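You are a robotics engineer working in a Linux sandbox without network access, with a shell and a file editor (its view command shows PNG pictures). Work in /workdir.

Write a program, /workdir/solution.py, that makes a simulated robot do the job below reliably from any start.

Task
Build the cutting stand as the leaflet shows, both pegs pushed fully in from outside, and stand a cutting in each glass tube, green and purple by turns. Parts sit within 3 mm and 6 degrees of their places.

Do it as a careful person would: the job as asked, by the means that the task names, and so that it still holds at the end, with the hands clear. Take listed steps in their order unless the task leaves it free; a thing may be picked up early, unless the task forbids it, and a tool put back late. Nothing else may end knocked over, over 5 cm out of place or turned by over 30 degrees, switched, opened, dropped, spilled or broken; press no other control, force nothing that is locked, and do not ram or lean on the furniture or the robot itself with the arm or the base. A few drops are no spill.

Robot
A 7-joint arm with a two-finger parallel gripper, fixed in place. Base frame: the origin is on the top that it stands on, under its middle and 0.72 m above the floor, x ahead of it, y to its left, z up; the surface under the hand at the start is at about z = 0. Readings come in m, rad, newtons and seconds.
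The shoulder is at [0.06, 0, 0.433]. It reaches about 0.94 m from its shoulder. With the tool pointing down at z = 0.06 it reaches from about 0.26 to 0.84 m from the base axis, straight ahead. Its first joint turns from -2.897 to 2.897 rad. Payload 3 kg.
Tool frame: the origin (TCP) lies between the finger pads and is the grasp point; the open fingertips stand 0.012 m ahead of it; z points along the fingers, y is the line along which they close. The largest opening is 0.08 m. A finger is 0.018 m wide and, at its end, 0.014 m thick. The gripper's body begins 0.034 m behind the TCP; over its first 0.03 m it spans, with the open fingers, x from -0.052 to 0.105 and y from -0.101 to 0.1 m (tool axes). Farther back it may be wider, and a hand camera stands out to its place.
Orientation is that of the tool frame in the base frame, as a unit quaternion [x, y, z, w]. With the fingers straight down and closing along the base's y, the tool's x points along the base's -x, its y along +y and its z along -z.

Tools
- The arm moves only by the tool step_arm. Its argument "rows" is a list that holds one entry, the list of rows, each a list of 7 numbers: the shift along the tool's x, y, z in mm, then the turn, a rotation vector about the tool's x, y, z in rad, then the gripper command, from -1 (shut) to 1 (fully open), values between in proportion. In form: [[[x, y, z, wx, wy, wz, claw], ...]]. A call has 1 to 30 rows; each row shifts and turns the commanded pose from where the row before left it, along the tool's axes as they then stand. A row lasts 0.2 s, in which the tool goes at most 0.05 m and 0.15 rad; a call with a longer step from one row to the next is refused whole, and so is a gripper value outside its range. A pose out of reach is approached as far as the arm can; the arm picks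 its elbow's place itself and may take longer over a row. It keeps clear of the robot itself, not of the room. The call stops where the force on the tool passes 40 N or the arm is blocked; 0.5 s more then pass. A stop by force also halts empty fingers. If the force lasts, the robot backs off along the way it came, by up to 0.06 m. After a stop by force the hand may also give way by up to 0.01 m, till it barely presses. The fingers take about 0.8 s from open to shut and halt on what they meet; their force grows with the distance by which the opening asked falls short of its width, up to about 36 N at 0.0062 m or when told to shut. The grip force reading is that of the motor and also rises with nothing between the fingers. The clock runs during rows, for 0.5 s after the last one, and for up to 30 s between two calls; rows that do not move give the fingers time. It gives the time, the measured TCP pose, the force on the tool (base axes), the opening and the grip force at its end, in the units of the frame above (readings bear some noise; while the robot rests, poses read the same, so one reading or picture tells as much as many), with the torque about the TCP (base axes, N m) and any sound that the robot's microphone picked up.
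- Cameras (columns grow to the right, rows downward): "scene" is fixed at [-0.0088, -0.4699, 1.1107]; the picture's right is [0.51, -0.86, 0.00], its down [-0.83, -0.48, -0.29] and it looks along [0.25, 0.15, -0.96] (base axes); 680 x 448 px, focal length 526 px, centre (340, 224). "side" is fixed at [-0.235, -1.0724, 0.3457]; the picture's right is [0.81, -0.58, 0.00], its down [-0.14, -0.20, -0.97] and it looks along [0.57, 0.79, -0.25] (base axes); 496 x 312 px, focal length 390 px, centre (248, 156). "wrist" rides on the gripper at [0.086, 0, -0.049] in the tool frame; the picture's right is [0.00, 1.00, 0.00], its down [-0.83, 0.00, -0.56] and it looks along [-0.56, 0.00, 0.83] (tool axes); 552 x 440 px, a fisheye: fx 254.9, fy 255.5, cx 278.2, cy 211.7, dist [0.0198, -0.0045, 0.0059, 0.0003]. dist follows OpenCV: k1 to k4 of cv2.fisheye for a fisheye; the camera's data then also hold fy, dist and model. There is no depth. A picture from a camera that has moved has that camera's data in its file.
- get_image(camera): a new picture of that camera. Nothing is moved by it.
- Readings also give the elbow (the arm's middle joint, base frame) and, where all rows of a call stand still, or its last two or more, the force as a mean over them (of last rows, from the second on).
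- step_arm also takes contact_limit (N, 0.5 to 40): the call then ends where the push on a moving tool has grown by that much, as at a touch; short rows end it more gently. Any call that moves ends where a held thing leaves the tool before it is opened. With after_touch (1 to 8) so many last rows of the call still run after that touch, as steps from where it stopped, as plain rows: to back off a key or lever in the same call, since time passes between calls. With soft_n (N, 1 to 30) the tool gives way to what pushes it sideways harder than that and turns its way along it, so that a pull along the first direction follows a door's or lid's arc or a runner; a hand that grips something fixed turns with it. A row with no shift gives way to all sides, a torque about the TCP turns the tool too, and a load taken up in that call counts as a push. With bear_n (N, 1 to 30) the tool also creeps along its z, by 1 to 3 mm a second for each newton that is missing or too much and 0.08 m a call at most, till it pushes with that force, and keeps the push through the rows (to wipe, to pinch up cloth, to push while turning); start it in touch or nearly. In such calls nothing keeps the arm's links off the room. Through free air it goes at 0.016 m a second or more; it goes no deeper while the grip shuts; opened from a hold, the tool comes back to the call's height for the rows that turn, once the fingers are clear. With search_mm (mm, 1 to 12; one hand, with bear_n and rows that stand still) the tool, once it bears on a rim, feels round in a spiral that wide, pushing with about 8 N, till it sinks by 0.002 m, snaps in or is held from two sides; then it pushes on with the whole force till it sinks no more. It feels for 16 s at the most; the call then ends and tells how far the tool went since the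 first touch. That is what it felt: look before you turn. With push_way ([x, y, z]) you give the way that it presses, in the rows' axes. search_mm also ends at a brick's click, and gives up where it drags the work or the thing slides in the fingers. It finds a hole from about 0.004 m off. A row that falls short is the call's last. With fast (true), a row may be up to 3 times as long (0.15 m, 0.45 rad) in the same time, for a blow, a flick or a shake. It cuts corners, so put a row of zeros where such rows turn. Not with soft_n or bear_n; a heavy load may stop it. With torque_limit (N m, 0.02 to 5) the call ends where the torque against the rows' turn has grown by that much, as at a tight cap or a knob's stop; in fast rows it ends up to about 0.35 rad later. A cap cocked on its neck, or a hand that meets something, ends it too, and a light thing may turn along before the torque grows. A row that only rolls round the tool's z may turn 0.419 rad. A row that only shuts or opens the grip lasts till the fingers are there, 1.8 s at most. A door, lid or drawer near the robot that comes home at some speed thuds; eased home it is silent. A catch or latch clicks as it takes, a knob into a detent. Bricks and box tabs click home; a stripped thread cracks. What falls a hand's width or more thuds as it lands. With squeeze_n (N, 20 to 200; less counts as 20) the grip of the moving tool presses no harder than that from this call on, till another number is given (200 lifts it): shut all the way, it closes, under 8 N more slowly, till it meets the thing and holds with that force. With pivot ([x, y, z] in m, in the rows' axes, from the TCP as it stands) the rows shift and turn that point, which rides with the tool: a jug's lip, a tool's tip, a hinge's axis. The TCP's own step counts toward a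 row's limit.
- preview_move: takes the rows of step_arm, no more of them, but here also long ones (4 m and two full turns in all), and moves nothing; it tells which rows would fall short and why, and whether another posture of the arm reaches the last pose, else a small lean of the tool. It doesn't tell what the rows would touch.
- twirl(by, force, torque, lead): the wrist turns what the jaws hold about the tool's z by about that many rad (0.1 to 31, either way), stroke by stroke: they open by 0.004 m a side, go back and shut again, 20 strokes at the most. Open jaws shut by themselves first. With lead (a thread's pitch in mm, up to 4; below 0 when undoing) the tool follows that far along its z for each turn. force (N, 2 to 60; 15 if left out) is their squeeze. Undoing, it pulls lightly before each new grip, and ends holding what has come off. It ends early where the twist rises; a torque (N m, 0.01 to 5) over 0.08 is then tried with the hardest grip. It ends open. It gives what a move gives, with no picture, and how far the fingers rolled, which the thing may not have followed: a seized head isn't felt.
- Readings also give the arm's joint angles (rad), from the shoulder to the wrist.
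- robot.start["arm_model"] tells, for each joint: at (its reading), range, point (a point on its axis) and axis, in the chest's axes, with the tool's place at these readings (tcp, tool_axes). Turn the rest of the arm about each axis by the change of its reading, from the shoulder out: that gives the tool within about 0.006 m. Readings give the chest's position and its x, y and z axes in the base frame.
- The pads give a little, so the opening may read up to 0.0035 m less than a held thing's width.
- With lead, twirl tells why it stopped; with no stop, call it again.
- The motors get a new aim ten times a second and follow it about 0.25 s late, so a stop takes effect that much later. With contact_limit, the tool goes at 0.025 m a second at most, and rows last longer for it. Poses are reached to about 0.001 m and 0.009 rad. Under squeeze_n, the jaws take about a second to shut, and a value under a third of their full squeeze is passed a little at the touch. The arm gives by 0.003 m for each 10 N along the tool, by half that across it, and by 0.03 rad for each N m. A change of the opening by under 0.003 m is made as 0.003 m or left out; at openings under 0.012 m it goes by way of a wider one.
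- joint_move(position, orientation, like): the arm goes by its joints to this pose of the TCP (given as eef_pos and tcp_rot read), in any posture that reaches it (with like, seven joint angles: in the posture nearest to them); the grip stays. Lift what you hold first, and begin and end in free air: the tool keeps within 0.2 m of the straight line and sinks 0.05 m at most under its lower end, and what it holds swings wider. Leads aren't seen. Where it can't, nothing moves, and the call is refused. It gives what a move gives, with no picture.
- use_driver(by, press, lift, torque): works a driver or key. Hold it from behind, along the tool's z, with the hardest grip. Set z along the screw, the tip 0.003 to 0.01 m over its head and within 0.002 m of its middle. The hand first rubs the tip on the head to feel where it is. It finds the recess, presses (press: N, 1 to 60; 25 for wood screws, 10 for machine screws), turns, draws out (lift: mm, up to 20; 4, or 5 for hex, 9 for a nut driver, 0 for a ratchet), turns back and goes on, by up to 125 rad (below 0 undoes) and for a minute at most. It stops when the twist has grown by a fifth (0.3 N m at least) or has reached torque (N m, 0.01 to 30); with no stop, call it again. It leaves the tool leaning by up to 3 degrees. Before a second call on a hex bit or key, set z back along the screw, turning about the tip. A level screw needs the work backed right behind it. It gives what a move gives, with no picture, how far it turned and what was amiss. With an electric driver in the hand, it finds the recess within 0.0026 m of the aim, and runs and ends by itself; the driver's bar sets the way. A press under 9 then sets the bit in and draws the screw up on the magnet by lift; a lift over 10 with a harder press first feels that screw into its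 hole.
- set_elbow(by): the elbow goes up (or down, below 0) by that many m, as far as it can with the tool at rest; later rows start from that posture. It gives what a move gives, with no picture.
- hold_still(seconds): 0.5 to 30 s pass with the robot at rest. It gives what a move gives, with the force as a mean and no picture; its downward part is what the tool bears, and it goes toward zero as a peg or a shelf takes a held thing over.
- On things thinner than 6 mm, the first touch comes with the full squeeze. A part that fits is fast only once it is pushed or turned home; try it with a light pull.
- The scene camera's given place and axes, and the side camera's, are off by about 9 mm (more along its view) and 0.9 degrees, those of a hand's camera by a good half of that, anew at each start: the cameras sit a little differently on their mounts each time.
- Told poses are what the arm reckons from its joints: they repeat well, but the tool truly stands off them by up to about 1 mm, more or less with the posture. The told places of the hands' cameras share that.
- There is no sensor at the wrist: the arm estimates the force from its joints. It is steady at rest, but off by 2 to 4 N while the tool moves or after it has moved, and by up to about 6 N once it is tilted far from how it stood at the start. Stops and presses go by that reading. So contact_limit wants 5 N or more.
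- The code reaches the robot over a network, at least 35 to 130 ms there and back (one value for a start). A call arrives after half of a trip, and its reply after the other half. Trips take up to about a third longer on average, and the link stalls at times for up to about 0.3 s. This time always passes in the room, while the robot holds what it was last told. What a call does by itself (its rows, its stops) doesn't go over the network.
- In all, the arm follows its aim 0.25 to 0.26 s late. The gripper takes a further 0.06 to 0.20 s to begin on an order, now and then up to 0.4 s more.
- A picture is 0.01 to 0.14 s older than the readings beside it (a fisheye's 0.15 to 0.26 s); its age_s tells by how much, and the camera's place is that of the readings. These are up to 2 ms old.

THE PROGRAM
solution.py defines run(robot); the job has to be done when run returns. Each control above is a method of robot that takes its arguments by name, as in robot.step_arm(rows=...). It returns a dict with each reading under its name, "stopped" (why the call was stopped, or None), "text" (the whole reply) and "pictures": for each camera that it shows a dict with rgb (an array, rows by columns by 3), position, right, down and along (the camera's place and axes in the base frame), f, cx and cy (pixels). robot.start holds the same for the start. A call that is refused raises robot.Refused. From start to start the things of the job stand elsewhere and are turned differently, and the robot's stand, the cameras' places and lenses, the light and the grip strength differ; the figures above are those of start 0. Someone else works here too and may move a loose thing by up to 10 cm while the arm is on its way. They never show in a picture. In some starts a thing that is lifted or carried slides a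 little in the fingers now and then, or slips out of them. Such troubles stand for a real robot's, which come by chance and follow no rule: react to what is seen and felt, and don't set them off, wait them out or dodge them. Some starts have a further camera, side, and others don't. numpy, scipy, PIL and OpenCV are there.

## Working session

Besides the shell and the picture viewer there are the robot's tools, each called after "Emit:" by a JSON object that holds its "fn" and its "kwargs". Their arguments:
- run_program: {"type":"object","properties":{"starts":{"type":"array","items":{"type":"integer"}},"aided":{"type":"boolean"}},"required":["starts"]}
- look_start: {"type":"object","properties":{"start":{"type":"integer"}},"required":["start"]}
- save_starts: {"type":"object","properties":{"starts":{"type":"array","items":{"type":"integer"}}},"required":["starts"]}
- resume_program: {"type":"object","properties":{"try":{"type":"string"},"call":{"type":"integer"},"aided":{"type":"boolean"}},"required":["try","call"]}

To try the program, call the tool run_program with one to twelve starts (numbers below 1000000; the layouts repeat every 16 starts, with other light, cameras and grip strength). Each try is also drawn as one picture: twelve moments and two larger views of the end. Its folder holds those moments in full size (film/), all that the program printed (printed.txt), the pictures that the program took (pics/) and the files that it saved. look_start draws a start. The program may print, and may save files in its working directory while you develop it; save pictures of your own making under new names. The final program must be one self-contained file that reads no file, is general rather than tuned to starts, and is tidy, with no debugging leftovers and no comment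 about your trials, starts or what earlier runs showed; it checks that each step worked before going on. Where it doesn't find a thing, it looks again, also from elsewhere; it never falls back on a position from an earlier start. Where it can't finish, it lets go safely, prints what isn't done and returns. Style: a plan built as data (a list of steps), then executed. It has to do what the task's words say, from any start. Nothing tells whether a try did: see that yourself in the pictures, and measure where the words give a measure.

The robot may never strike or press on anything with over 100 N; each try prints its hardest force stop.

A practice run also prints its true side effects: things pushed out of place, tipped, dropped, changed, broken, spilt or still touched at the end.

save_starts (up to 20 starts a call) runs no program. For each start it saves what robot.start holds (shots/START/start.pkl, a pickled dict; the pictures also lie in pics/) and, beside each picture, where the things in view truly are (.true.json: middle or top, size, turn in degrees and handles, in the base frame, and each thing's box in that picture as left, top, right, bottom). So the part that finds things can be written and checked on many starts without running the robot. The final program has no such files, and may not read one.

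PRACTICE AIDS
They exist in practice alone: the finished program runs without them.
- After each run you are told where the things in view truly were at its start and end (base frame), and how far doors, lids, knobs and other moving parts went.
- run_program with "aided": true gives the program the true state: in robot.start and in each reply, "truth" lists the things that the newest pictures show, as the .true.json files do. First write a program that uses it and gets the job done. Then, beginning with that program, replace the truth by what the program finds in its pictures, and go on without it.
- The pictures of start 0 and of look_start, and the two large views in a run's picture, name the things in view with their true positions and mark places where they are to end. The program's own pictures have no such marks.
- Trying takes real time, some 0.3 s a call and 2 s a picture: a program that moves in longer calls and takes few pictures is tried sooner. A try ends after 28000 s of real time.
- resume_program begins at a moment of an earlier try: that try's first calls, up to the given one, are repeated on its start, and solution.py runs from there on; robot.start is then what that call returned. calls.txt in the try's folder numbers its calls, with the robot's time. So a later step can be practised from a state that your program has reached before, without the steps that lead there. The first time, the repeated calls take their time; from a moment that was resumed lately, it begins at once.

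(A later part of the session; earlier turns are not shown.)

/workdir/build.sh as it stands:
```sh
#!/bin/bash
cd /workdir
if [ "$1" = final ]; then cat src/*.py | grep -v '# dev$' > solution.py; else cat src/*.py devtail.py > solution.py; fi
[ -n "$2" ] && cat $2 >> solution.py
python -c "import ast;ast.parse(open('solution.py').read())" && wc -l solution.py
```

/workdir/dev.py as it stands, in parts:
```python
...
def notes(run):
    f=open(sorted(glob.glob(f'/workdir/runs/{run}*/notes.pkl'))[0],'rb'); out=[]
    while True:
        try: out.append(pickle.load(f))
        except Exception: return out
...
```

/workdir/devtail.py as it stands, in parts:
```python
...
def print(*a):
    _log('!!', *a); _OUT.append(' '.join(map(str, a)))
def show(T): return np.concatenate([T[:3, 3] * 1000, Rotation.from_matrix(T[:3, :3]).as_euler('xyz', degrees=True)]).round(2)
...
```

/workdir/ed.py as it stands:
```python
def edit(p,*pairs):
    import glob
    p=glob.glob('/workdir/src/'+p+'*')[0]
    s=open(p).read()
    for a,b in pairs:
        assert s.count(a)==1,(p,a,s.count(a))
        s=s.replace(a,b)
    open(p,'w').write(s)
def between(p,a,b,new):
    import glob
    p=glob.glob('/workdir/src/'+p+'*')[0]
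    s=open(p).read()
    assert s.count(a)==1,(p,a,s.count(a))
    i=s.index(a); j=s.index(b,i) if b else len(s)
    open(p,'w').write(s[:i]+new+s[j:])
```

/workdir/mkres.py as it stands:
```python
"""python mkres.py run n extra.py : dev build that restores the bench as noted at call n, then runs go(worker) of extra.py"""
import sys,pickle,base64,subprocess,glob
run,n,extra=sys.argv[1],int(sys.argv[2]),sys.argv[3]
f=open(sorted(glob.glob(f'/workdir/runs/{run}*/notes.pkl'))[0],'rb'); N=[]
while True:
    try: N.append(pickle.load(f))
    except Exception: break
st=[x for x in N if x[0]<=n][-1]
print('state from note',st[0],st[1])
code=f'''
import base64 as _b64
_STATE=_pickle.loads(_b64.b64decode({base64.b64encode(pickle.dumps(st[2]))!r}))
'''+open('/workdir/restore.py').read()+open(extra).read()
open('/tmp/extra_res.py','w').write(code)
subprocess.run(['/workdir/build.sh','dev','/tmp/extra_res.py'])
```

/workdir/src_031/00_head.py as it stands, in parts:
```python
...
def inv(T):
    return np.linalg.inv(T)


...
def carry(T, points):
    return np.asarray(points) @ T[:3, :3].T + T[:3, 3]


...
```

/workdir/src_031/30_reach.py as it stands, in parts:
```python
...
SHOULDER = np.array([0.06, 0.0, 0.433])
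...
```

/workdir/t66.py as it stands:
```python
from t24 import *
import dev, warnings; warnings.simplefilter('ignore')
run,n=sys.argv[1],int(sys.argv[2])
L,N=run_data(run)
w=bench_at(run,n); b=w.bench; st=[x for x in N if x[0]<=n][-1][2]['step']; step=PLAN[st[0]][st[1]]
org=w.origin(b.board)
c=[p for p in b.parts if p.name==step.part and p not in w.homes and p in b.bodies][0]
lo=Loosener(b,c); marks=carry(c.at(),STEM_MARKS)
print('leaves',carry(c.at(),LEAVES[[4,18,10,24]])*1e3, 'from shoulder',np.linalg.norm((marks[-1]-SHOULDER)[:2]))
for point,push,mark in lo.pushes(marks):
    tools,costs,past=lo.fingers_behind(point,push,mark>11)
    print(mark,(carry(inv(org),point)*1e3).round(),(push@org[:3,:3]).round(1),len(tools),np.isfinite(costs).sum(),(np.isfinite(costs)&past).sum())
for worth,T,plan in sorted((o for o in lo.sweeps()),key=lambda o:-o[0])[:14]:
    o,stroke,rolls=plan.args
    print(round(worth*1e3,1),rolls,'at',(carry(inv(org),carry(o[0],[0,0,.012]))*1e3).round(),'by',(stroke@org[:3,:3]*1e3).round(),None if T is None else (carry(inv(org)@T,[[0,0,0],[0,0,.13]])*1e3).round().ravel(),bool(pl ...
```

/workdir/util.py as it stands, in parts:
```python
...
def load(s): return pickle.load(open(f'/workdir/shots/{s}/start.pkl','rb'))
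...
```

```bash
cd /workdir && cat src/30_reach.py
```

```text
# ---------------------------------------------------------------- the arm's geometry

SHOULDER = np.array([0.06, 0.0, 0.433])
UPPER_ARM, FOREARM = np.array([0.0825, 0, 0.316]), np.array([-0.0825, 0, 0.384])
WRIST_OFFSET, HAND_LENGTH = 0.088, 0.207
Q_LOW = np.array([-2.862, -1.727, -2.862, 0.105, -2.862, -0.575, -3.647])
Q_HIGH = np.array([2.862, 1.727, 2.862, 3.036, 2.862, 3.124, 2.076])
# Balls that cover the links: link, place in its axes, radius (mm).
BALLS = np.array([
    [0, 0, 0, -170, 62], [0, 0, -25, -100, 66], [0, 0, -62, -30, 66], [0, 0, -66, 0, 64],
    [1, 0, 66, 0, 64], [1, 0, 62, 30, 66], [1, 0, 25, 100, 66], [1, 0, 0, 160, 62],
    [2, -82, 0, -100, 62], [2, -50, 25, -55, 64], [2, 0, 56, 0, 58],
    [3, 0, -56, 0, 58], [3, -50, -25, 55, 64], [3, -82, 0, 100, 62],
    [4, 0, 0, -235, 60], [4, 0, 42, -185, 54], [4, 0, 76, -135, 40], [4, 0, 84, -85, 40], [4, 0, 76, -40, 46],
    [4, 0, 70, 0, 54],
    [5, 0, 5, 0, 56], [5, -44, 0, -5, 58], [5, -88, 0, -10, 54], [5, -88, 0, 40, 50]])
BALL_LINK, BALL_AT, BALL_RADIUS = BALLS[:, 0], BALLS[:, 1:4] * MM, BALLS[:, 4] * MM


def about(axis, angle):
    """Rotation matrices about one of the three axes."""
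    R = np.zeros(np.shape(angle) + (3, 3))
    i, j = (axis + 1) % 3, (axis + 2) % 3
    R[..., axis, axis] = 1
    R[..., i, i] = R[..., j, j] = np.cos(angle)
    R[..., j, i], R[..., i, j] = np.sin(angle), -np.sin(angle)
    return R


def wrap(angle, middle=0.0):
    return (angle - middle + np.pi) % (2 * np.pi) - np.pi + middle


def forward(q):
    """The tool's pose and the middles of the balls, for a stack of postures."""
    turns = [about(2, q[..., 0])]
    for joint in range(1, 7):
        turns.append(turns[-1] @ about(1 if joint % 2 else 2, q[..., joint]))
    elbow = SHOULDER + turns[2] @ UPPER_ARM
    wrist = elbow + turns[3] @ FOREARM
    tool = pose(wrist - WRIST_OFFSET * turns[5][..., 0] + HAND_LENGTH * turns[6][..., 2])
    tool[..., :3, :3] = turns[6]
    origins = [SHOULDER, SHOULDER, elbow, elbow, wrist, wrist]
    return tool, np.stack([origins[link] + turns[link] @ at for link, at in zip(BALL_LINK, BALL_AT)], -2)


def postures(T, last=np.linspace(Q_LOW[6] + 0.02, Q_HIGH[6] - 0.02, 100)):
    """The postures that reach a pose of the tool, at these angles of the last joint."""
    R6 = T[:3, :3] @ about(2, -last)
    span = T[:3, 3] - HAND_LENGTH * T[:3, 2] + WRIST_OFFSET * R6[..., 0] - SHOULDER
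    a, b = np.linalg.norm(UPPER_ARM), np.linalg.norm(FOREARM)
    straight = np.arctan2(UPPER_ARM[0], UPPER_ARM[2]) - np.arctan2(FOREARM[0], FOREARM[2])
    found = []
    with np.errstate(invalid="ignore"):
        q4 = straight + np.arccos(((span ** 2).sum(-1) - a * a - b * b) / (2 * a * b))
        span4 = UPPER_ARM @ about(1, q4) + FOREARM
        span6 = np.einsum("nji,nj->ni", R6, span)
        swing = np.arccos(span4[:, 2] / np.hypot(span6[:, 0], span6[:, 2]))
        for side in (1, -1):
            q6 = wrap(np.arctan2(-span6[:, 0], span6[:, 2]) + side * swing, 1.27)
            span5 = np.einsum("nij,nj->ni", about(1, q6), span6)
            q5 = wrap(np.arctan2(span4[:, 1], span4[:, 0]) - np.arctan2(span5[:, 1], span5[:, 0]))
            R3 = R6 @ about(1, -q6) @ about(2, -q5) @ about(1, -q4)
            for lean in (1, -1):
                q1 = np.arctan2(lean * R3[:, 1, 2], lean * R3[:, 0, 2])
                q3 = np.arctan2(lean * R3[:, 2, 1], -lean * R3[:, 2, 0])
                found.append(np.stack([q1, lean * np.arccos(R3[:, 2, 2].clip(-1, 1)), q3, q4, q5, q6, last], -1))
        q = np.concatenate(found)
        return q[((q > Q_LOW) & (q < Q_HIGH)).all(-1)]


def strain(q):
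    """How awkward postures are: near a joint's limit, stretched out, or twisted away from elbow-up."""
    spare = np.minimum(q - Q_LOW, Q_HIGH - q)
    spare[..., 3] = np.minimum(3 * (Q_HIGH[3] - q[..., 3]), q[..., 3] - 0.6)
    return (8 * (np.maximum(0.4 - spare, 0) ** 2).sum(-1) + 0.25 * q[..., 2] ** 2 + 0.12 * q[..., 4] ** 2
            + 0.4 * np.maximum(np.abs(q[..., 0]) - 2.0, 0))


def follow(q, poses):
    """The posture q and those that follow it along these poses; None where the arm can't go on smoothly."""
    path = [q]
    for T in poses:
        options = postures(T, q[6] + np.linspace(-0.5, 0.5, 41))
        jump = np.linalg.norm(options - q, axis=-1)
        if not len(options) or jump.min() > 0.9:
            return None
        q = options[np.argmin(jump + 0.3 * strain(options))]
        path.append(q)


def spare_reach(poses):
    """By how much poses are within reach, by a quick test that passes all that the arm can reach, and some more."""
    span = poses[..., :3, 3] - HAND_LENGTH * poses[..., :3, 2] - SHOULDER
    along = (span * poses[..., :3, 2]).sum(-1)
    across = np.sqrt(np.maximum((span ** 2).sum(-1) - along ** 2, 0))
    return np.minimum(0.718 - np.hypot(along, across - WRIST_OFFSET), np.hypot(along, across + WRIST_OFFSET) - 0.22)


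def line_up(corners, shift=0.012, turn=0.1):
    """Poses close together along the straight ways from each of these poses to the next."""
    poses = [corners[0][None]]
    for A, B in zip(corners, corners[1:]):
        distance, angle = gap(A, B)
        count = int(np.ceil(max(distance / shift, angle / turn, 1e-6)))
        poses.append(blend(A, B, np.arange(1, count + 1) / count))
    return np.concatenate(poses)


# ---------------------------------------------------------------- free room

FAR = 0.03      # gaps are measured up to this
ARM_MARGIN, SWING_MARGIN = 0.012, 0.025
LEAST_GAP = {"mounting": 3.0, "leaflet": 4.0, "counter": 8.0, "cutting": -9.0}     # mm; leaves may be brushed


def placed(poses, shape):
    """Middles, axes and half sizes of a shape's blocks at each of these poses."""
    blocks = np.array(shape.blocks)
    middle = np.einsum("kij,mj->kmi", poses[:, :3, :3], blocks[:, :3]) + poses[:, None, :3, 3]
    return (middle.reshape(-1, 3), np.repeat(poses[:, :3, :3], len(blocks), 0), np.tile(blocks[:, 3:], (len(poses), 1)))


def block_gaps(a, b):
    """At least how far blocks are apart, pair by pair, by their separating axes."""
    (middle_a, axes_a, half_a), (middle_b, axes_b, half_b) = a, b
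    R = axes_a.transpose(0, 2, 1) @ axes_b
    t = np.einsum("nki,nk->ni", axes_a, middle_b - middle_a)
    size, i, j = np.abs(R), [1, 2, 0], [2, 0, 1]
    faces_a = np.abs(t) - half_a - np.einsum("nij,nj->ni", size, half_b)
    faces_b = np.abs(np.einsum("nij,ni->nj", R, t)) - half_b - np.einsum("nij,ni->nj", size, half_a)
    crossed = (np.abs(t[:, j, None] * R[:, i] - t[:, i, None] * R[:, j])
               - half_a[:, i, None] * size[:, j] - half_a[:, j, None] * size[:, i]
               - half_b[:, None, i] * size[:, :, j] - half_b[:, None, j] * size[:, :, i])
    sine = np.sqrt(np.maximum(1 - R ** 2, 1e-9))
    crossed = np.where(sine > 0.05, crossed / sine, -1).reshape(-1, 9)
    return np.hstack([faces_a, faces_b, crossed]).max(1)


def ball_gaps(middles, radii, blocks):
    """Gaps between balls (..., balls, 3) and blocks, as (..., balls, blocks)."""
    centre, axes, half = blocks
    off = np.abs(np.einsum("...nk,nki->...ni", middles[..., None, :] - centre, axes)) - half
    return np.linalg.norm(np.maximum(off, 0), axis=-1) - radii[:, None]


class Room:
    """The blocks of these bodies, to be kept clear of."""

    def __init__(self, bodies):
        parts = [placed(body.at()[None], body.shape) for body in bodies]
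        self.blocks = tuple(np.concatenate(column) for column in zip(*parts))
        self.extent = np.einsum("nij,nj->ni", np.abs(self.blocks[1]), self.blocks[2])
        self.kinds = np.array([body.kind for body in bodies for _ in body.shape.blocks])
        self.least = np.array([LEAST_GAP.get(kind, 0.7) * MM for kind in self.kinds])

    def gaps(self, poses, shape, far=FAR):
        """For a shape at each of these poses, the gap to each block of the room, up to far."""
        middle, axes, half = placed(poses, shape)
        extent = np.einsum("nij,nj->ni", np.abs(axes), half) + far
        near = np.ones((len(middle), len(self.extent)), bool)
        for axis in range(3):
            near &= np.abs(middle[:, axis, None] - self.blocks[0][:, axis]) < extent[:, axis, None] + self.extent[:, axis]
        mine, theirs = np.nonzero(near)
        gaps = np.full(near.shape, far)
        gaps[mine, theirs] = block_gaps((middle[mine], axes[mine], half[mine]), [c[theirs] for c in self.blocks])
        return gaps.reshape(len(poses), -1, len(self.extent)).min(1).clip(None, far)

    def tightness(self, poses, shape, exempt=None):
        """A cost for each pose that grows as the shape comes near to blocks, and is infinite where it's too near.

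        exempt gives for each block a gap that is accepted as it is.
        """
        chunks = np.array_split(poses, len(poses) // 800 + 1)
        gaps = np.concatenate([self.gaps(chunk, shape, 0.016) for chunk in chunks if len(chunk)] or [self.least[None][:0]])
        if exempt is not None:
            gaps[gaps >= exempt] = FAR
        cost = np.where(self.kinds == "cutting", 0.5 - gaps / 0.008, 1 - (gaps - self.least) / 0.007).clip(0) ** 2
        return np.where((gaps < self.least).any(1), np.inf, cost.sum(1))

    def gap(self, poses, shape):
        return self.gaps(poses, shape).min(1)

    def arm_gap(self, q, loads):
        """For a stack of postures, the least gap round the arm's links: to the room, to each other and to the loads.

        loads lists the shapes that go with the tool, each with its pose in the tool's axes.
        """
        tool, balls = forward(q)
        column, inner, outer, wrist = BALL_LINK <= 1, BALL_LINK <= 2, BALL_LINK >= 2, BALL_LINK >= 4
        apart = np.linalg.norm(balls[:, column, None] - balls[:, None, wrist], axis=-1)
        least = (apart - BALL_RADIUS[column, None] - BALL_RADIUS[wrist]).min((1, 2)) + 0.01
        tall = self.blocks[0][:, 2] + self.extent[:, 2] > balls[:, outer, 2].min() - BALL_RADIUS.max() - FAR
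        gaps = ball_gaps(balls[:, outer], BALL_RADIUS[outer], [c[tall] for c in self.blocks])
        least = np.minimum(least, gaps.min((1, 2), initial=FAR))
        for shape, T in loads:
            back = inv(tool @ T)
            local = np.einsum("kij,knj->kni", back[:, :3, :3], balls[:, inner]) + back[:, None, :3, 3]
            least = np.minimum(least, ball_gaps(local, BALL_RADIUS[inner], placed(np.eye(4)[None], shape)).min((1, 2)))
        return least

    def load_gap(self, tools, loads):
        return np.min([self.gap(tools @ T, shape) for shape, T in loads], 0)

    def posture_gap(self, q, loads):
        return np.minimum(self.load_gap(forward(q)[0], loads), self.arm_gap(q, loads))

    def posture_path(self, corners, loads, near=None):
        """The easiest postures along these poses of the tool that keep clear, with their cost; or (inf, None)."""
        options = postures(corners[0])
        cost = strain(options) + (0 if near is None else 0.12 * np.abs(options - near).sum(-1))
        options, cost = options[np.argsort(cost)], np.sort(cost)
        poses = line_up(corners, 0.05, 0.3)[1:]
        for _ in range(6):
            if not len(options):
                break
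            if self.arm_gap(options[:1], loads)[0] > ARM_MARGIN:
                path = follow(options[0], poses)
                if path is not None and self.arm_gap(path, loads).min() > ARM_MARGIN:
                    return cost[0] - strain(path[0]) + strain(path).max(), path
            other = np.abs(options - options[0]).max(-1) > 0.5
            options, cost = options[other], cost[other]
        return np.inf, None

    def swing_clear(self, a, b, loads):
        """Whether the arm can go straight by its joints from one posture to another."""
        q = np.linspace(a, b, int(np.abs(b - a).max() / 0.035) + 3)
        places = forward(q)[0][:, :3, 3]
        share = np.clip((places - places[0]) @ unit(places[-1] - places[0]), 0, np.linalg.norm(places[-1] - places[0]))
        stray = np.linalg.norm(places - places[0] - share[:, None] * unit(places[-1] - places[0]), axis=-1)
        if stray.max() > 0.17 or places[:, 2].min() < places[[0, -1], 2].min() - 0.035:
            return False
        gaps, gone = self.posture_gap(q, loads), np.abs(q - a).max(-1)
        leeway = np.minimum(gaps[0] + 0.05 * gone, gaps[-1] + 0.05 * gone[::-1]) - 0.002
        return bool((gaps >= np.minimum(SWING_MARGIN, leeway)).all())

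    def exits(self, q, loads):
        """Postures in freer air, near and far, that the tool reaches from this one on a straight line."""
        tool, found = forward(q)[0], []
        ways = [EZ, -tool[:3, 2]] + [unit(up * EZ + heading(turn * DEG)) for up in (2, 0.6) for turn in range(0, 360, 45)]
        lines = pose(np.arange(27)[:, None] * 0.01 * np.array(ways)[:, None]) @ tool
        gaps = self.load_gap(lines.reshape(-1, 4, 4), loads).reshape(len(ways), -1)
        for length in (6, 15, 26):
            least = gaps[:, :length + 1].min(1)
            cost = np.array(ways) @ -EZ - 150 * gaps[:, length] - 60 * least
            for index in np.argsort(cost):
                path = follow(q, lines[index, length % 5 + 5:length + 1:5]) if least[index] > min(gaps[0, 0] - MM, 0.005) else None
                if path is not None and self.arm_gap(path[1:], loads).min() > ARM_MARGIN:
                    found.append(path[-1])
                    break
        return found

    def shortest(self, first, stops, last, loads, barred):
        """The shortest way by these stops from the first of the first postures to the last of the last; or None."""
        nodes, queue, reached = [*first, *stops, *last], [(0.0, 0, 0, False, [])], set()
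        while queue:
            length, i, j, straight, legs = heapq.heappop(queue)
            if j in reached or any(np.abs(np.array([nodes[i], nodes[j]]) - leg).max() < 0.1 for leg in barred if j):
                continue
            if j and not straight and not self.swing_clear(nodes[i], nodes[j], loads):
                continue
            reached.add(j)
            if j == len(nodes) - 1:
                return [(nodes[k], straight) for k, straight in legs]
            for k in set(range(len(nodes))) - reached:
                tight = j == 0 and k < len(first) or k == len(nodes) - 1 and j >= len(nodes) - len(last)
                for straight in {False, tight}:
                    cost = np.abs(nodes[k] - nodes[j]).max() * (1 + 4 * straight) + 0.5 + 2 * straight
                    heapq.heappush(queue, (length + cost, j, k, straight, legs + [(k, straight)]))
        return None

    def route(self, start, goal, loads, barred):
        """A short way from one posture to another that has none of the barred legs; None if there is none.

        Each leg is a posture, and whether it takes a careful straight move of the tool, as in a tight spot.
        """
        legs = self.shortest([start], [], [goal], loads, barred)
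        if legs:
            return legs
        first, last = [start] + self.exits(start, loads), self.exits(goal, loads) + [goal]
        hubs = [np.array([np.arctan2(*(forward(q)[0][:3, 3] - SHOULDER)[1::-1]).clip(-2.6, 2.6), -0.2, 0, 2.15, 0, 1.19, q[6]])
                for q in (start, goal)]
        known, draw = np.array(first + hubs + last), np.random.default_rng(len(barred))
        stops = np.array(hubs + [(a + b) / 2 for a in first[-2:] for b in last[-3:-1]])
        for count in (0, 80, 400):
            a, b = known[draw.integers(len(known), size=(2, count))]
            more = a + draw.uniform(size=(count, 1)) ** 2 * (b - a) + draw.normal(scale=0.3, size=(count, 7))
            stops = np.concatenate([stops, more.clip(Q_LOW + 0.1, Q_HIGH - 0.1)])
            legs = self.shortest(first, stops[self.posture_gap(stops, loads) >= SWING_MARGIN], last, loads, barred)
            if legs:
                return legs
        return None
```

```bash
cd /workdir && python - <<'E'
from ed import edit
edit('60',("for lean in (8, 16, 24, 32) for way in range(0, 360, 45)]","for lean in (8, 16, 24, 32, 40)\n                            for way in range(0, 360, 15 if leafy else 45)]"))
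E
./build.sh && time ./py t66.py 030_start19 533 | tail -22; ./py t56.py 030_start19 533
```

```text
2925 solution.py
13 [163. 254.  14.] [1.  0.1 0. ] 7529 88 3
1 [ 53. 257.   3.] [-0.1  1.   0. ] 7344 5 5
3 [ 73. 259.   5.] [-0.1  1.   0. ] 6820 14 10
5 [ 93. 261.   7.] [-0.1  1.   0. ] 6260 30 24
9 [132. 265.  11.] [-0.1  1.   0. ] 3240 31 17
11 [152. 267.  13.] [-0.1  1.   0. ] 2794 34 16
13 [175. 242.  15.] [-0.1  1.   0. ] 3993 43 36
13 [160. 283.  14.] [1.  0.1 0. ] 8129 0 0
-0.0 False at [181. 227.  10.] by [-3. 28.  0.] [ 68. 203.  10. 172. 282.  13.] True
-4.1 False at [181. 230.   9.] by [11. 26.  0.] [ 65. 221.   3. 179. 281.  13.] False
-4.7 False at [156. 255.   8.] by [ 78. -34.   0.] [114. 250.   3. 243. 240.  13.] False
-6.5 False at [156. 255.   8.] by [ 55. -24.   0.] [ 89. 254.   3. 219. 250.  13.] False
-8.0 False at [156. 255.   8.] by [ 37. -16.   0.] [ 69. 256.   3. 199. 258.  13.] False
-9.6 True at [155. 266.  18.] by [  3. -25.   0.] [ 43. 256.   3. 173. 258.  13.] True
-9.7 False at [156. 255.   8.] by [ 26. -11.   0.] [ 58. 256.   3. 187. 263.  13.] False
-9.7 False at [156. 255.   8.] by [60.  6.  0.] [ 94. 261.   3. 223. 275.  13.] False
-9.7 False at [156. 255.   8.] by [85.  9.  0.] [121. 264.   3. 249. 278.  13.] False
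-9.8 False at [156. 255.   8.] by [28.  3.  0.] [ 60. 257.   3. 188. 271.  13.] False
-9.8 False at [156. 255.   8.] by [40.  4.  0.] [ 72. 259.   3. 201. 273.  13.] False
-9.9 True at [136. 261.  15.] by [  3. -25.   0.] [ 43. 256.   3. 173. 255.  13.] True
-10.5 True at [ 94. 253.   7.] by [  3. -25.   0.] [ 45. 240.   3. 172. 268.  13.] True
-1000.9 False at [181. 230.   9.] by [-17.  23.   0.] None True
030_start19 533 [ 43. 256.   2. 172. 270.  15.] False None 0.4   sweep False at [181. 227.  10.] by [-3. 28.  0.] worth 1.3 True 10.5 s
030_start19 533 [ 68. 203.  10. 172. 282.  13.] False (np.float64(9.7), np.float64(68.56)) 1.1
real	0m14.614s
user	0m13.119s
sys	0m1.497s
```

```bash
cd /workdir && : > empty.py && python mkres.py 030_start19 527 empty.py
```

```text
2961 solution.py
state from note 527 take
```

Emit:
{"fn": "resume_program", "kwargs": {"try": "030_start19", "call": 527}}

```text
start 19: the program ran to its end; ended at 1309 s after 187 calls; force stops 0; side effects: none; picture: runs/032_start19/film.png
truly, at the start (base frame, m): cutting stand base middle [0.35, 0.313, 0.011], turned 85.0 degrees; stand end middle [0.223, 0.087, 0.067], turned 91.0 degrees; cross peg middle [0.42, 0.088, 0.015], turned -60.0 degrees; stand end middle [0.303, 0.088, 0.067], turned 91.0 degrees; cross peg middle [0.375, 0.088, 0.015], turned -60.0 degrees; lower rail middle [0.309, -0.002, 0.02], turned -179.0 degrees; top rail middle [0.31, -0.089, 0.02], turned -179.0 degrees; glass tube middle [0.335, 0.54, 0.066], turned 90.0 degrees; mint cutting middle [0.212, 0.497, 0.011], turned 85.0 degrees; glass tube middle [0.335, 0.59, 0.066], turned 90.0 degrees; inch plant cutting middle [0.218, 0.692, 0.086], turned 94.0 degrees; glass tube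 middle [0.335, 0.64, 0.066], turned 90.0 degrees; mint cutting middle [0.194, 0.625, 0.05], turned -165.0 degrees; glass tube middle [0.335, 0.69, 0.066], turned 90.0 degrees; inch plant cutting middle [0.14, 0.829, 0.008], turned -63.0 degrees; glass tube middle [0.335, 0.74, 0.066], turned 90.0 degrees
truly, at the end (base frame, m): cutting stand base middle [0.35, 0.314, 0.011], turned 85.0 degrees; stand end middle [0.339, 0.196, 0.063], turned 85.0 degrees; cross peg middle [0.339, 0.194, 0.106], turned -97.0 degrees; stand end middle [0.36, 0.431, 0.063], turned 85.0 degrees; cross peg middle [0.36, 0.433, 0.106], turned -97.0 degrees; lower rail middle [0.35, 0.314, 0.051], turned -95.0 degrees; top rail middle [0.35, 0.314, 0.093], turned -95.0 degrees; glass tube middle [0.353, 0.353, 0.075], turned -35.0 degrees; mint cutting middle [0.338, 0.234, 0.102], turned 126.0 degrees; glass tube middle [0.356, 0.393, 0.075], turned -169.0 degrees; inch plant cutting middle [0.349, 0.354, 0.102], turned 120.0 degrees; glass tube middle [0.346, 0.274, 0.075], turned 25.0 degrees; mint cutting middle [0.361, 0.395, 0.102], turned -104.0 degrees; glass tube middle [0.35, 0.313, 0.075], turned 56.0 degrees; inch plant cutting middle [0.346, 0.276, 0.102], turned -154.0 degrees; glass tube middle [0.342, 0.234, 0.075], turned 25.0 degrees
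0 messages; last:  real 365
```

```bash
cd /workdir && grep -v ' stand 0\|land' runs/032_start19/log.txt | cut -c1-150 | head -48
```

```text
[3] === step green cutting in tube 3 t 964.4 cpu 1
[3] take green cutting False None
[9] recognise green cutting Match(share=np.float64(1.0), count=46) [ 1.31 -0.17  0.75  0.14 -1.31  2.8 ]
[9] take green cutting False None
[9] loosen Sweep True [  68.51  203.35   10.5    -0.    -88.77 -142.76]
[12] sweep False [ 0.23  0.75 -0.28  0.1   0.1   0.08] [-2.3  2.  -0.8]
[13] swept [ 0.19  0.11 -0.33  0.25 -0.    0.08] [-0.6  2.1  0.1]
[27] search green cutting True [ 144.4   711.71   11.82   89.06  -17.4  -137.27]
[27] take green cutting False (np.float64(4.0), array([  1.55,   7.21,  54.25,  11.96, -65.14,  69.19]))
[34] recognise green cutting Match(share=np.float64(0.9347826086956522), count=46) [-0.97 -0.44  3.83 -0.08  0.94 -1.09]
[34] take green cutting False (np.float64(4.1), array([  1.47,   7.5 ,  52.68,  10.89, -62.53,  71.04]))
[38] recognise green cutting Match(share=np.float64(0.9565217391304348), count=46) [-0.17  1.59  0.25  0.75  0.14  0.8 ]
[41] width 0.0038 squeeze 6.6 off [ 0.41 -0.18 -0.11  0.11  0.01 -0.03]
[47]     held 0.93 43 [-5.92 -1.56 -1.74 -6.3  -1.57 -7.82]
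[63] search green cutting True [616.54 293.18   2.01  73.98  71.68 -76.15]
[63] take green cutting True (np.float64(5.9), array([ -10.15,    3.2 ,  115.22, -180.  ,   60.  ,  162.52]))
[69] recognise green cutting Match(share=np.float64(0.9565217391304348), count=46) [-0.19 -0.45 -0.26 -0.57  0.15 -1.18]
[69] take green cutting True (np.float64(5.8), array([-10.22,   2.98, 115.22, 180.  ,  60.  , 163.74]))
[73] recognise green cutting Match(share=np.float64(1.0), count=40) [-0.03 -0.17  0.32  0.   -0.16  5.12]
[76] width 0.0035 squeeze 7.1 off [ 0.46 -0.11 -0.03  0.09  0.18 -0.17]
[83]     held 1.0 38 [-4.04 -1.55 -2.28 -7.16 -0.18 -4.11]
[84]   gate 94.59935255580831 tip 0 [0. 0. 0.]
[86]     held 1.0 38 [-4.5  -1.59 -2.35 -7.2   0.07 -4.13]
[86]   before [ 0.49 -0.23  0.61]
[88]     held 0.92 38 [-4.57 -1.92 -1.78 -8.63 -1.66 -5.1 ]
[88]   inside [  0.63   3.6  -18.92]
[95]   sight green cutting Match(share=np.float64(0.9444444444444444), count=18) [-1.73  4.55 -0.49  5.18 -3.51  1.64]
[99]   sight green cutting Match(share=np.float64(0.9722222222222222), count=36) [ 0.38 -2.7   0.89  0.36 -4.64  4.82]
[99] === step purple cutting in tube 4 t 1153.5 cpu 26
[103]   sight purple cutting Match(share=np.float64(0.9444444444444444), count=18) [-4.87 -2.93 -0.19 -2.44  5.14  1.21]
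[106]   sight purple cutting Match(share=np.float64(0.6666666666666666), count=36) [-2.8   3.8   0.32 -1.78  2.84  5.41]
[110]   sight purple cutting Match(share=np.float64(0.8611111111111112), count=36) [-5.33  0.33 -0.37  0.15  6.68 16.02]
[110] === step green cutting in tube 5 t 1174.7 cpu 29
[114]   sight green cutting Match(share=np.float64(0.8888888888888888), count=18) [-6.98  0.74 -0.02  4.6   2.64 37.49]
[117]   sight green cutting Match(share=np.float64(0.9142857142857143), count=35) [-5.18  1.01  1.13  7.17  1.12 56.13]
[117] === step board back in its place t 1187.0 cpu 31
[117] === step peg fully in its end t 1187.0 cpu 31
[120]   sight peg Match(share=0.678599589485295, count=19) [ 0.42  0.1   0.    0.51 -0.01 -0.44]
[134]   sight peg Match(share=0.7902693520951013, count=18) [ 0.08  0.13 -0.02  0.61  0.06 -0.53]
[134] === step peg fully in its end t 1217.4 cpu 34
[138]   sight peg Match(share=0.799225490312187, count=19) [-0.36 -0.15  0.03 -1.21  0.01  0.19]
[149]   sight peg Match(share=0.8608228870564036, count=18) [ 0.15 -0.28  0.08 -1.4  -0.05  0.32]
[149] === step green cutting in tube 1 t 1243.3 cpu 37
[153]   sight green cutting Match(share=np.float64(0.7777777777777778), count=18) [-3.14 -7.65  0.12  3.76  4.32 52.84]
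[157]   sight green cutting Match(share=np.float64(0.925), count=40) [ 4.25 -0.1   6.81  1.97  2.08 78.91]
[157] === step purple cutting in tube 2 t 1254.3 cpu 39
[161]   sight purple cutting Match(share=np.float64(0.9444444444444444), count=18) [ 4.79  8.95 -0.52 -0.22  0.32 10.44]
[165]   sight purple cutting Match(share=np.float64(0.9444444444444444), count=36) [ 3.23  6.63 -0.69 -1.2   1.1   8.24]
```

```bash
cd /workdir && cat src/25_plants.py; cat dev.py | head -40
```

```text
# ---------------------------------------------------------------- cuttings in pictures

LEAVES = np.array([(0, 8, 134), (0, 14, 137), (0, 20, 139), (0, 26, 139), (0, 30, 139), (5, 14, 137), (-5, 14, 137),
                   (3, 22, 139), (-3, 22, 139), (6, -2, 146), (11, -3.5, 149), (0, 6, 153), (0, 0, 142), (0, 0, 150)]) * MM
LEAVES = np.concatenate([LEAVES, LEAVES * [-1, -1, 1]])
SPINE = np.outer(np.arange(1.5, 128, 4), EZ) * MM
BARE = np.array([(0, 0, -7), (0, 0, -4), (0, 0, -1.5), (0, 0, 166)]) * MM     # just past its two ends
HALO = Shape().solid([-6, -6, -4], [6, 6, 130]).solid([-15, -37, 125], [15, 37, 147]).solid([-19, -16, 140], [19, 16, 163])
PRINTED_PLANTS = Shape().solid([25, -1, 22], [178, 1, 70])
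MIDDLE = pose(STEM_LENGTH / 2 * MM * EZ)
OTHER = {"green": "purple", "purple": "green"}


def broad(image, size):
    """The image without its bright features narrower than this."""
    return cv2.morphologyEx(image, cv2.MORPH_OPEN, cv2.getStructuringElement(cv2.MORPH_ELLIPSE, (size | 1, size | 1)))


@functools.lru_cache(32)
def tint(view, colour):
    """How green or how purple each pixel is, from 0 to 1."""
    red, green, blue = cv2.split(cv2.GaussianBlur(view.rgb, (0, 0), 0.6) + 8)
    sign, most = (1, 0.12) if colour == "green" else (-1, 0.05)
    lead = sign * (3 * green - 1.5 * (red + blue)) / (red + green + blue)
    return np.clip((lead - broad(cv2.medianBlur(lead, 5), 15).clip(-0.06, most) - 0.07) / 0.2, 0, 1)


@functools.lru_cache(16)
def foliage(view):
    """How much each pixel is covered by a plant, from 0 to 1."""
    return cv2.dilate(np.maximum(tint(view, "green"), tint(view, "purple")), np.ones((3, 3), np.uint8))


def tinted(view, colour, points, bodies):
    """Which points show in this colour, and which show at all: plants of the other colour hide them too."""
    pixels = view.project(points)
    hit = sample(cv2.dilate(tint(view, colour), np.ones((3, 3), np.uint8)), pixels) > 0.4
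    shown = view.shows(points, bodies) & (hit | (sample(tint(view, OTHER[colour]), pixels) < 0.3))
    return hit & shown, shown


def likeness(cutting, changes, views):
    """How much the views show of a cutting after each of these changes of its pose, summed over its points."""
    total = np.zeros(len(changes))
    for view in views:
        poses, image = cutting.at(view.tool) @ changes, tint(view, cutting.colour)
        spine, leaves, bare = (points @ poses[:, :3, :3].transpose(0, 2, 1) + poses[:, None, :3, 3]
                               for points in (SPINE, LEAVES, BARE))
        side = STEM_RADIUS * MM * unit(np.cross(poses[:, None, :3, 2], spine - view.eye))
        marks = [(leaves, 0.8), (bare, -0.7)] + [(spine + k * side, weight) for k, weight in
                                                 ((-2.1, -0.25), (-0.45, 0.5), (0.45, 0.5), (2.1, -0.25))]
        for points, weight in marks:
            pixels = view.project(points)
            total += weight * (sample(image, pixels) * view.inside(pixels, 0)).sum(1)
    return total


def twirls(shifts):
    """Changes of a cutting's pose: each roll about its stem, with each of these shifts along it, in mm."""
    return mixes([0, 0, list(shifts)], [0, 0, steps(80, 20)])


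@functools.lru_cache(None)
def leanings():
    """Poses that a cutting may take in a tube, from the one in which it stands upright in the middle."""
    x, y, a, b, lift, roll = np.random.default_rng(0).uniform(-1, 1, (6, 2500))
    foot, rim = np.column_stack([6 * x, 6 * y, 30 * lift ** 4]) * MM, np.column_stack([9 * a, 9 * b, 0 * a]) * MM
    return pose(foot, np.cross(EZ, rim - foot) / (TUBE_LENGTH * MM)) @ turned(roll * np.pi / 2)


def cutting_match(cutting, views, bodies):
    points = np.concatenate([SPINE, LEAVES[::2]])
    hits, shown = np.sum([tinted(v, cutting.colour, carry(cutting.at(v.tool), points), bodies) for v in views], (0, 2))
    return Match(hits / max(shown, 1), int(shown))


def fit_cutting(cutting, views, bodies, wide, about=MIDDLE):
    """Moves a cutting to where the views show it; wide tells how far off it may be, in the axes of about."""
    draw = np.random.default_rng(0)
    mean, scatter = np.zeros(6), np.diag(wide)
    for _ in range(14):
        tries = mean + draw.normal(size=(140, 6)) @ scatter.T
        changes = about @ pose(tries[:, :3], tries[:, 3:]) @ inv(about)
        best = tries[np.argsort(0.15 * ((tries / wide) ** 2).sum(1) - likeness(cutting, changes, views))[:20]]
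        scatter = np.linalg.cholesky(0.7 * (best - mean).T @ (best - mean) / len(best) + 0.3 * scatter @ scatter.T)
        mean = best.mean(0)
    cutting.T = cutting.T @ about @ pose(mean[:3], mean[3:]) @ inv(about)
    return cutting_match(cutting, views, bodies)


def stem_shows(cutting, views, bodies, least):
    """Whether a cutting's stem shows in its colour in each view where it should, and in so many at least."""
    hits, shown = np.array([np.sum(tinted(v, cutting.colour, carry(cutting.at(v.tool), SPINE), bodies), 1) for v in views]).T
    return (shown >= 8).sum() >= least and (hits >= 0.65 * shown)[shown >= 8].all()


def stem_points(colour, views, bodies, centre, reach):
    """Points within reach of a centre where the views agree on a thin thing of this colour, and which views do."""
    points, stems = [], []
    page = inv(next(body for body in bodies if body.name == "leaflet").T)
    for view in views:
        distance, image = np.linalg.norm(centre - view.eye), tint(view, colour)
        thin = image - broad(image, int(3 + 3 * STEM_RADIUS * MM * view.focal[0] / max(distance - 0.08, 0.06)))
        pixels = np.argwhere(thin > 0.2)[:, ::-1]
        printed = PRINTED_PLANTS.hides(carry(page, view.eye), carry(page, view.eye + 2 * view.rays(pixels)))
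        thin[tuple(pixels[printed].T[::-1])] = 0
        stems.append(cv2.dilate(thin, np.ones((2, 2), np.uint8)))
        pixels = np.argwhere(thin > 0.45)[:, ::-1]
        pixels = thinned(pixels[view.inside(pixels)], 2500)
        along = np.arange(max(distance - reach, 0.05), distance + reach, 0.003)
        cloud = (view.eye + view.rays(pixels)[:, None] * along[:, None]).reshape(-1, 3)
        points.append(cloud[(np.abs(cloud[:, 2] - 0.09) < 0.092) & (np.linalg.norm(cloud - centre, axis=1) < reach)])
    points = np.unique(np.round(np.concatenate(points) / 0.002), axis=0) * 0.002
    hits = np.array([sample(thin, view.project(points)) > 0.35 for view, thin in zip(views, stems)])
    points, hits = points[hits.sum(0) >= 2], hits[:, hits.sum(0) >= 2]
    coloured, shown = np.stack([tinted(view, colour, points, bodies) for view in views], 1)
    likely = ((hits & shown).sum(0) >= 2) & (coloured.sum(0) >= 0.74 * shown.sum(0))
    return points[likely], (hits & shown)[:, likely].T


def stem_through(points, votes):
    """A pose whose z axis runs along the best straight row among the points, with its origin in the row's middle."""
    a, b = points[np.random.default_rng(len(points)).choice(len(points), (2, 6000), p=votes ** 3 / sum(votes ** 3))]
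    apart = np.abs(np.linalg.norm(b - a, axis=1) - 0.085) < 0.055
    points, votes = thinned(points, 3000), thinned(votes, 3000)
    most, best = 24, None
    for start, end in zip(a[apart][:700], b[apart]):
        offsets = points - (start + end) / 2
        along = offsets @ unit(end - start)
        near = ((offsets ** 2).sum(1) - along ** 2 < 0.0025 ** 2) & (np.abs(along) < 0.1)
        filled = np.zeros(41)
        np.maximum.at(filled, np.round(along[near] / 0.005).astype(int) + 20, votes[near])
        if filled.sum() > most:
            most, best = filled.sum(), points[near]
    if best is None:
        return None
    axes = np.linalg.svd(best - best.mean(0), full_matrices=False)[2]
    return frame(best.mean(0) + axes[0] * np.percentile((best - best.mean(0)) @ axes[0], [0, 100]).mean(), axes[0], axes[1])


def find_cuttings(colour, views, bodies, centre, reach, likely=()):
    """The cuttings of a colour that the views show near a centre; likely are poses to try first."""
    (points, hits), found, likely = stem_points(colour, views, bodies, centre, reach), [], list(likely)
    slides = np.concatenate([pose(turn=flip * np.pi * EX) @ inv(MIDDLE) @ twirls(range(-52, 53, 4)) for flip in (0, 1)])
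    for _ in range(len(likely) + 8):
        if likely:
            line, ways = likely.pop(0), [twirls([0])]
        else:
            line = stem_through(points, hits.sum(1)) if len(points) > 10 else None
            ways = [slides, twirls(range(-16, 17, 2))]
            if line is None:
                break
        cutting = Body(f"{colour} cutting", cutting_shape(), line, kind="cutting", colour=colour)
        for changes in ways:
            cutting.T = cutting.T @ changes[likeness(cutting, changes, views).argmax()]
            match = fit_cutting(cutting, views, bodies, spread([1.2, 1.2, 2], [1.5, 1.5, 10]))
        own = np.linalg.norm(carry(inv(cutting.T), points)[:, :2], axis=1) < 0.003
        distinct = own.sum() > 20 or len(ways) == 1 and stem_shows(cutting, views, bodies, 3)
        if match.share > 0.78 and match.count > 20 * len(views) and distinct:
            found.append(cutting)
            back = inv(cutting.T)
            for index, view in enumerate(views):
                hits[:, index] &= ~HALO.hides(carry(back, view.eye), carry(back, 3 * points - 2 * view.eye))
        left = (hits.sum(1) >= 2) & (np.linalg.norm(carry(inv(line), points)[:, :2], axis=1) > 0.004)
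        points, hits = points[left], hits[left]
    return found
import glob,pickle,sys,json,time
_src=''.join(open(f).read() for f in sorted(glob.glob('/workdir/src/*.py')))
exec(compile(_src,'solution_dev','exec'))
from sheet import sheet
from PIL import Image
np.set_printoptions(precision=3,suppress=True,linewidth=170)
def draw(view,bodies,others=(),zoom=2,gain=1.0,flip=True,crop=None):
    im=cv2.resize(np.clip(view.rgb*gain,0,255).astype(np.uint8),None,fx=zoom,fy=zoom,interpolation=cv2.INTER_CUBIC)
    for b in bodies:
        P=view.edges(b,list(bodies)+list(others))
        held=b.chain()[-1].name=='hand'
        if getattr(b,'colour',None) is not None:
            P=np.array([[0,0,z] for z in range(0,158,6)]+[[0,y,132] for y in (-34,-22,-10,10,22,34)])*MM
            P=np.repeat(carry(b.at(view.tool),P)[:,None],5,1)
        if not len(P): continue
        uv=(view.project(P)+.5)*zoom-.5
        for u in uv[:,2]:
            if np.abs(u).max()<1e4: cv2.circle(im,tuple(int(x*16) for x in u),12 if zoom>1 else 6,(255,0,0) if held or getattr(b,'colour',None) else (0,255,0),-1,cv2.LINE_AA,4)
    if crop is not None: im=im[crop[1]*zoom:crop[3]*zoom,crop[0]*zoom:crop[2]*zoom]
    return im[::-1,::-1] if flip and view.dist is not None else im
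def toolof(o):
    T=pose(o['eef_pos']); T[:3,:3]=Rotation.from_quat(o['tcp_rot']).as_matrix(); return T
def P(x,y,z,yaw): return pose([x,y,z],[0,0,yaw*DEG])
def show(T): return np.concatenate([T[:3,3]*1000,Rotation.from_matrix(T[:3,:3]).as_euler('xyz',degrees=True)]).round(2)
def orth(view,T,xr,yr,res,grid=10,gain=1.0):
    """plane z=0 of pose T; ranges in mm; y up"""
    from PIL import ImageDraw
    xs=np.arange(xr[0],xr[1],res);ys=np.arange(yr[1],yr[0],-res)
    X,Y=np.meshgrid(xs,ys)
    uv=view.project(carry(T,np.stack([X,Y,0*X],-1)*MM)).astype(np.float32)
    im=np.clip(cv2.remap(view.rgb,uv[...,0],uv[...,1],cv2.INTER_CUBIC)*gain,0,255).astype(np.uint8)
    if grid:
        I=Image.fromarray(im);D=ImageDraw.Draw(I,'RGBA')
        for x in np.arange(np.ceil(xr[0]/grid)*grid,xr[1],grid):
            c=(x-xr[0])/res; D.line([(c,0),(c,len(ys))],fill=(0,255,255,45)); D.text((c+1,0),f'{x:.0f}',fill=(255,255,0))
        for y in np.arange(np.ceil(yr[0]/grid)*grid,yr[1],grid):
            c=(yr[1]-y)/res; D.line([(0,c),(len(xs),c)],fill=(0,255,255,45)); D.text((0,c),f'{y:.0f}',fill=(255,255,0))
        im=np.array(I)
    return im
def true_bodies(s):
```

```bash
cd /workdir && cat > t68.py <<'E'
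from t24 import *
import warnings; warnings.simplefilter('ignore')
runs=['031_start16','031_start33','030_start18','030_start19','031_start36','031_start37','030_start22','030_start23','031_start24','031_start41','030_start26','031_start43','031_start28','031_start45','031_start46','030_start31']
import pickle
out=[]
for run in runs:
    f=open(f'runs/{run}/notes.pkl','rb'); N=[]
    while True:
        try: N.append(pickle.load(f))
        except Exception: break
    n,_,st=[x for x in N if x[2]['step'][0]==8][0]
    B={b[0]:b[3] for b in st['bodies']}; I=inv(B['board'])
    print(run,n,'shoulder',(carry(I,SHOULDER)*1e3).round()[:2],'leaflet',show(I@B['leaflet'])[[0,1,5]].round(),'base',show(I@B['base'])[[0,1,5]].round())
    for b in st['bodies']:
        if b[1]=='cutting':
            p=(carry(I@b[3],[[0,0,0],[0,0,.14]])*1e3).round().astype(int)
            if abs(p[1,2]-p[0,2])<135: print('     ',p.ravel())
    out.append((run,n,st))
pickle.dump(out,open('states8.pkl','wb'))
E
./py t68.py
```

```text
031_start16 409 shoulder [-540. -156.] leaflet [-305.  223.   -1.] base [-355.   74.   -1.]
      [ 60 147  10   2 275  13]
      [158 -55   1 156  85  14]
031_start33 369 shoulder [-698.  291.] leaflet [-315.  228.   -0.] base [-353.  -26.   12.]
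      [-138  228    3 -166   91   17]
      [-52  95  12  81  51  22]
      [ 41  71  90  62 195  28]
      [143 223   4   4 212  20]
030_start18 422 shoulder [-649. -192.] leaflet [-304.  219.    1.] base [-380.   23.   -7.]
      [ -68   27    9 -157  135   15]
      [201 172   2  63 182  22]
030_start19 319 shoulder [-641.  276.] leaflet [-54. 254.   4.] base [-327.  -15.   -5.]
      [ 43 256   1 181 270  16]
      [ 53 111  83 -64 163  27]
      [-150  202    2 -138   64   17]
      [241 134   3 153 243  12]
031_start36 337 shoulder [-690.  275.] leaflet [-195.  262.    6.] base [-351.    1.   10.]
      [-27 152 125 -96  74  32]
      [ 98 130  10  27 251  13]
031_start37 379 shoulder [-680.  334.] leaflet [-356.  241.    1.] base [-340.   20.   -0.]
      [111 195  10 -26 225  15]
      [-127   29   10 -167  162   18]
      [ -36  154   10 -150  235   17]
030_start22 401 shoulder [-697.  290.] leaflet [-263.  241.    1.] base [-340.   28.   -9.]
      [-43 187  10 -16 325  14]
      [-111  222   10 -156   90   15]
      [191 150   1  86 242  14]
      [  7  42  10 141  81  14]
030_start23 391 shoulder [ -91. -180.] leaflet [-365.  216.    3.] base [-312.   12. -160.]
      [-115  134   10 -129  273   16]
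      [-16 289   2 -63 159  22]
      [190  99   2  56  66  21]
031_start24 498 shoulder [-440. -156.] leaflet [-300.  244.    0.] base [-325.   97.   -7.]
      [-142   23    2 -168  160   17]
      [ 41 191  11 -77 266  17]
      [-123  302  109  -72  205   21]
      [190  85   2 106 195  22]
031_start41 364 shoulder [-689.  275.] leaflet [-242.  253.    3.] base [-326.   -4.   16.]
      [-105  227    2   27  184   22]
      [-133  194    3 -140   55   17]
      [142  12   1  69 110  69]
030_start26 329 shoulder [-680.  363.] leaflet [-314.  254.   -1.] base [-354.    6.    2.]
      [ -67  137   10 -191  204   15]
      [171 173   2 109  49  22]
      [-33 209   6 106 224  16]
031_start43 360 shoulder [-681.  297.] leaflet [-229.  252.    2.] base [-329.   34.   12.]
      [  6 155  11 111 248  14]
      [  4  40  10 144  35  13]
031_start28 423 shoulder [-689.  273.] leaflet [-150.  246.    3.] base [-347.    0.  -20.]
      [ -45  170   27 -184  184   21]
      [-95 228   0  36 183  22]
      [-300  236    2 -173  179   15]
      [ 66 157  38 -60 217  20]
      [220 119   2  99 187  20]
031_start45 329 shoulder [-691.  274.] leaflet [-172.  246.    4.] base [-342.   -6.   -0.]
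      [-250  178    2 -111  175   22]
      [ -42   70    9 -176  111   15]
      [ -14  167   10 -138  232   15]
      [ -9 183  14 123 227   5]
      [168 174   2  98  54  21]
031_start46 334 shoulder [-690.  274.] leaflet [-214.  253.    7.] base [-313.    2.  -25.]
      [-171  194    3 -116   66   22]
      [ 37 211   4  93 339   6]
030_start31 470 shoulder [-640. -156.] leaflet [-324.  232.   -0.] base [-361.   20.  -20.]
      [118 202   9 -14 246  17]
      [ -88  157    9 -228  154   15]
      [-19 322   2 -60 189  22]
      [101 252   7 155 123  16]
```

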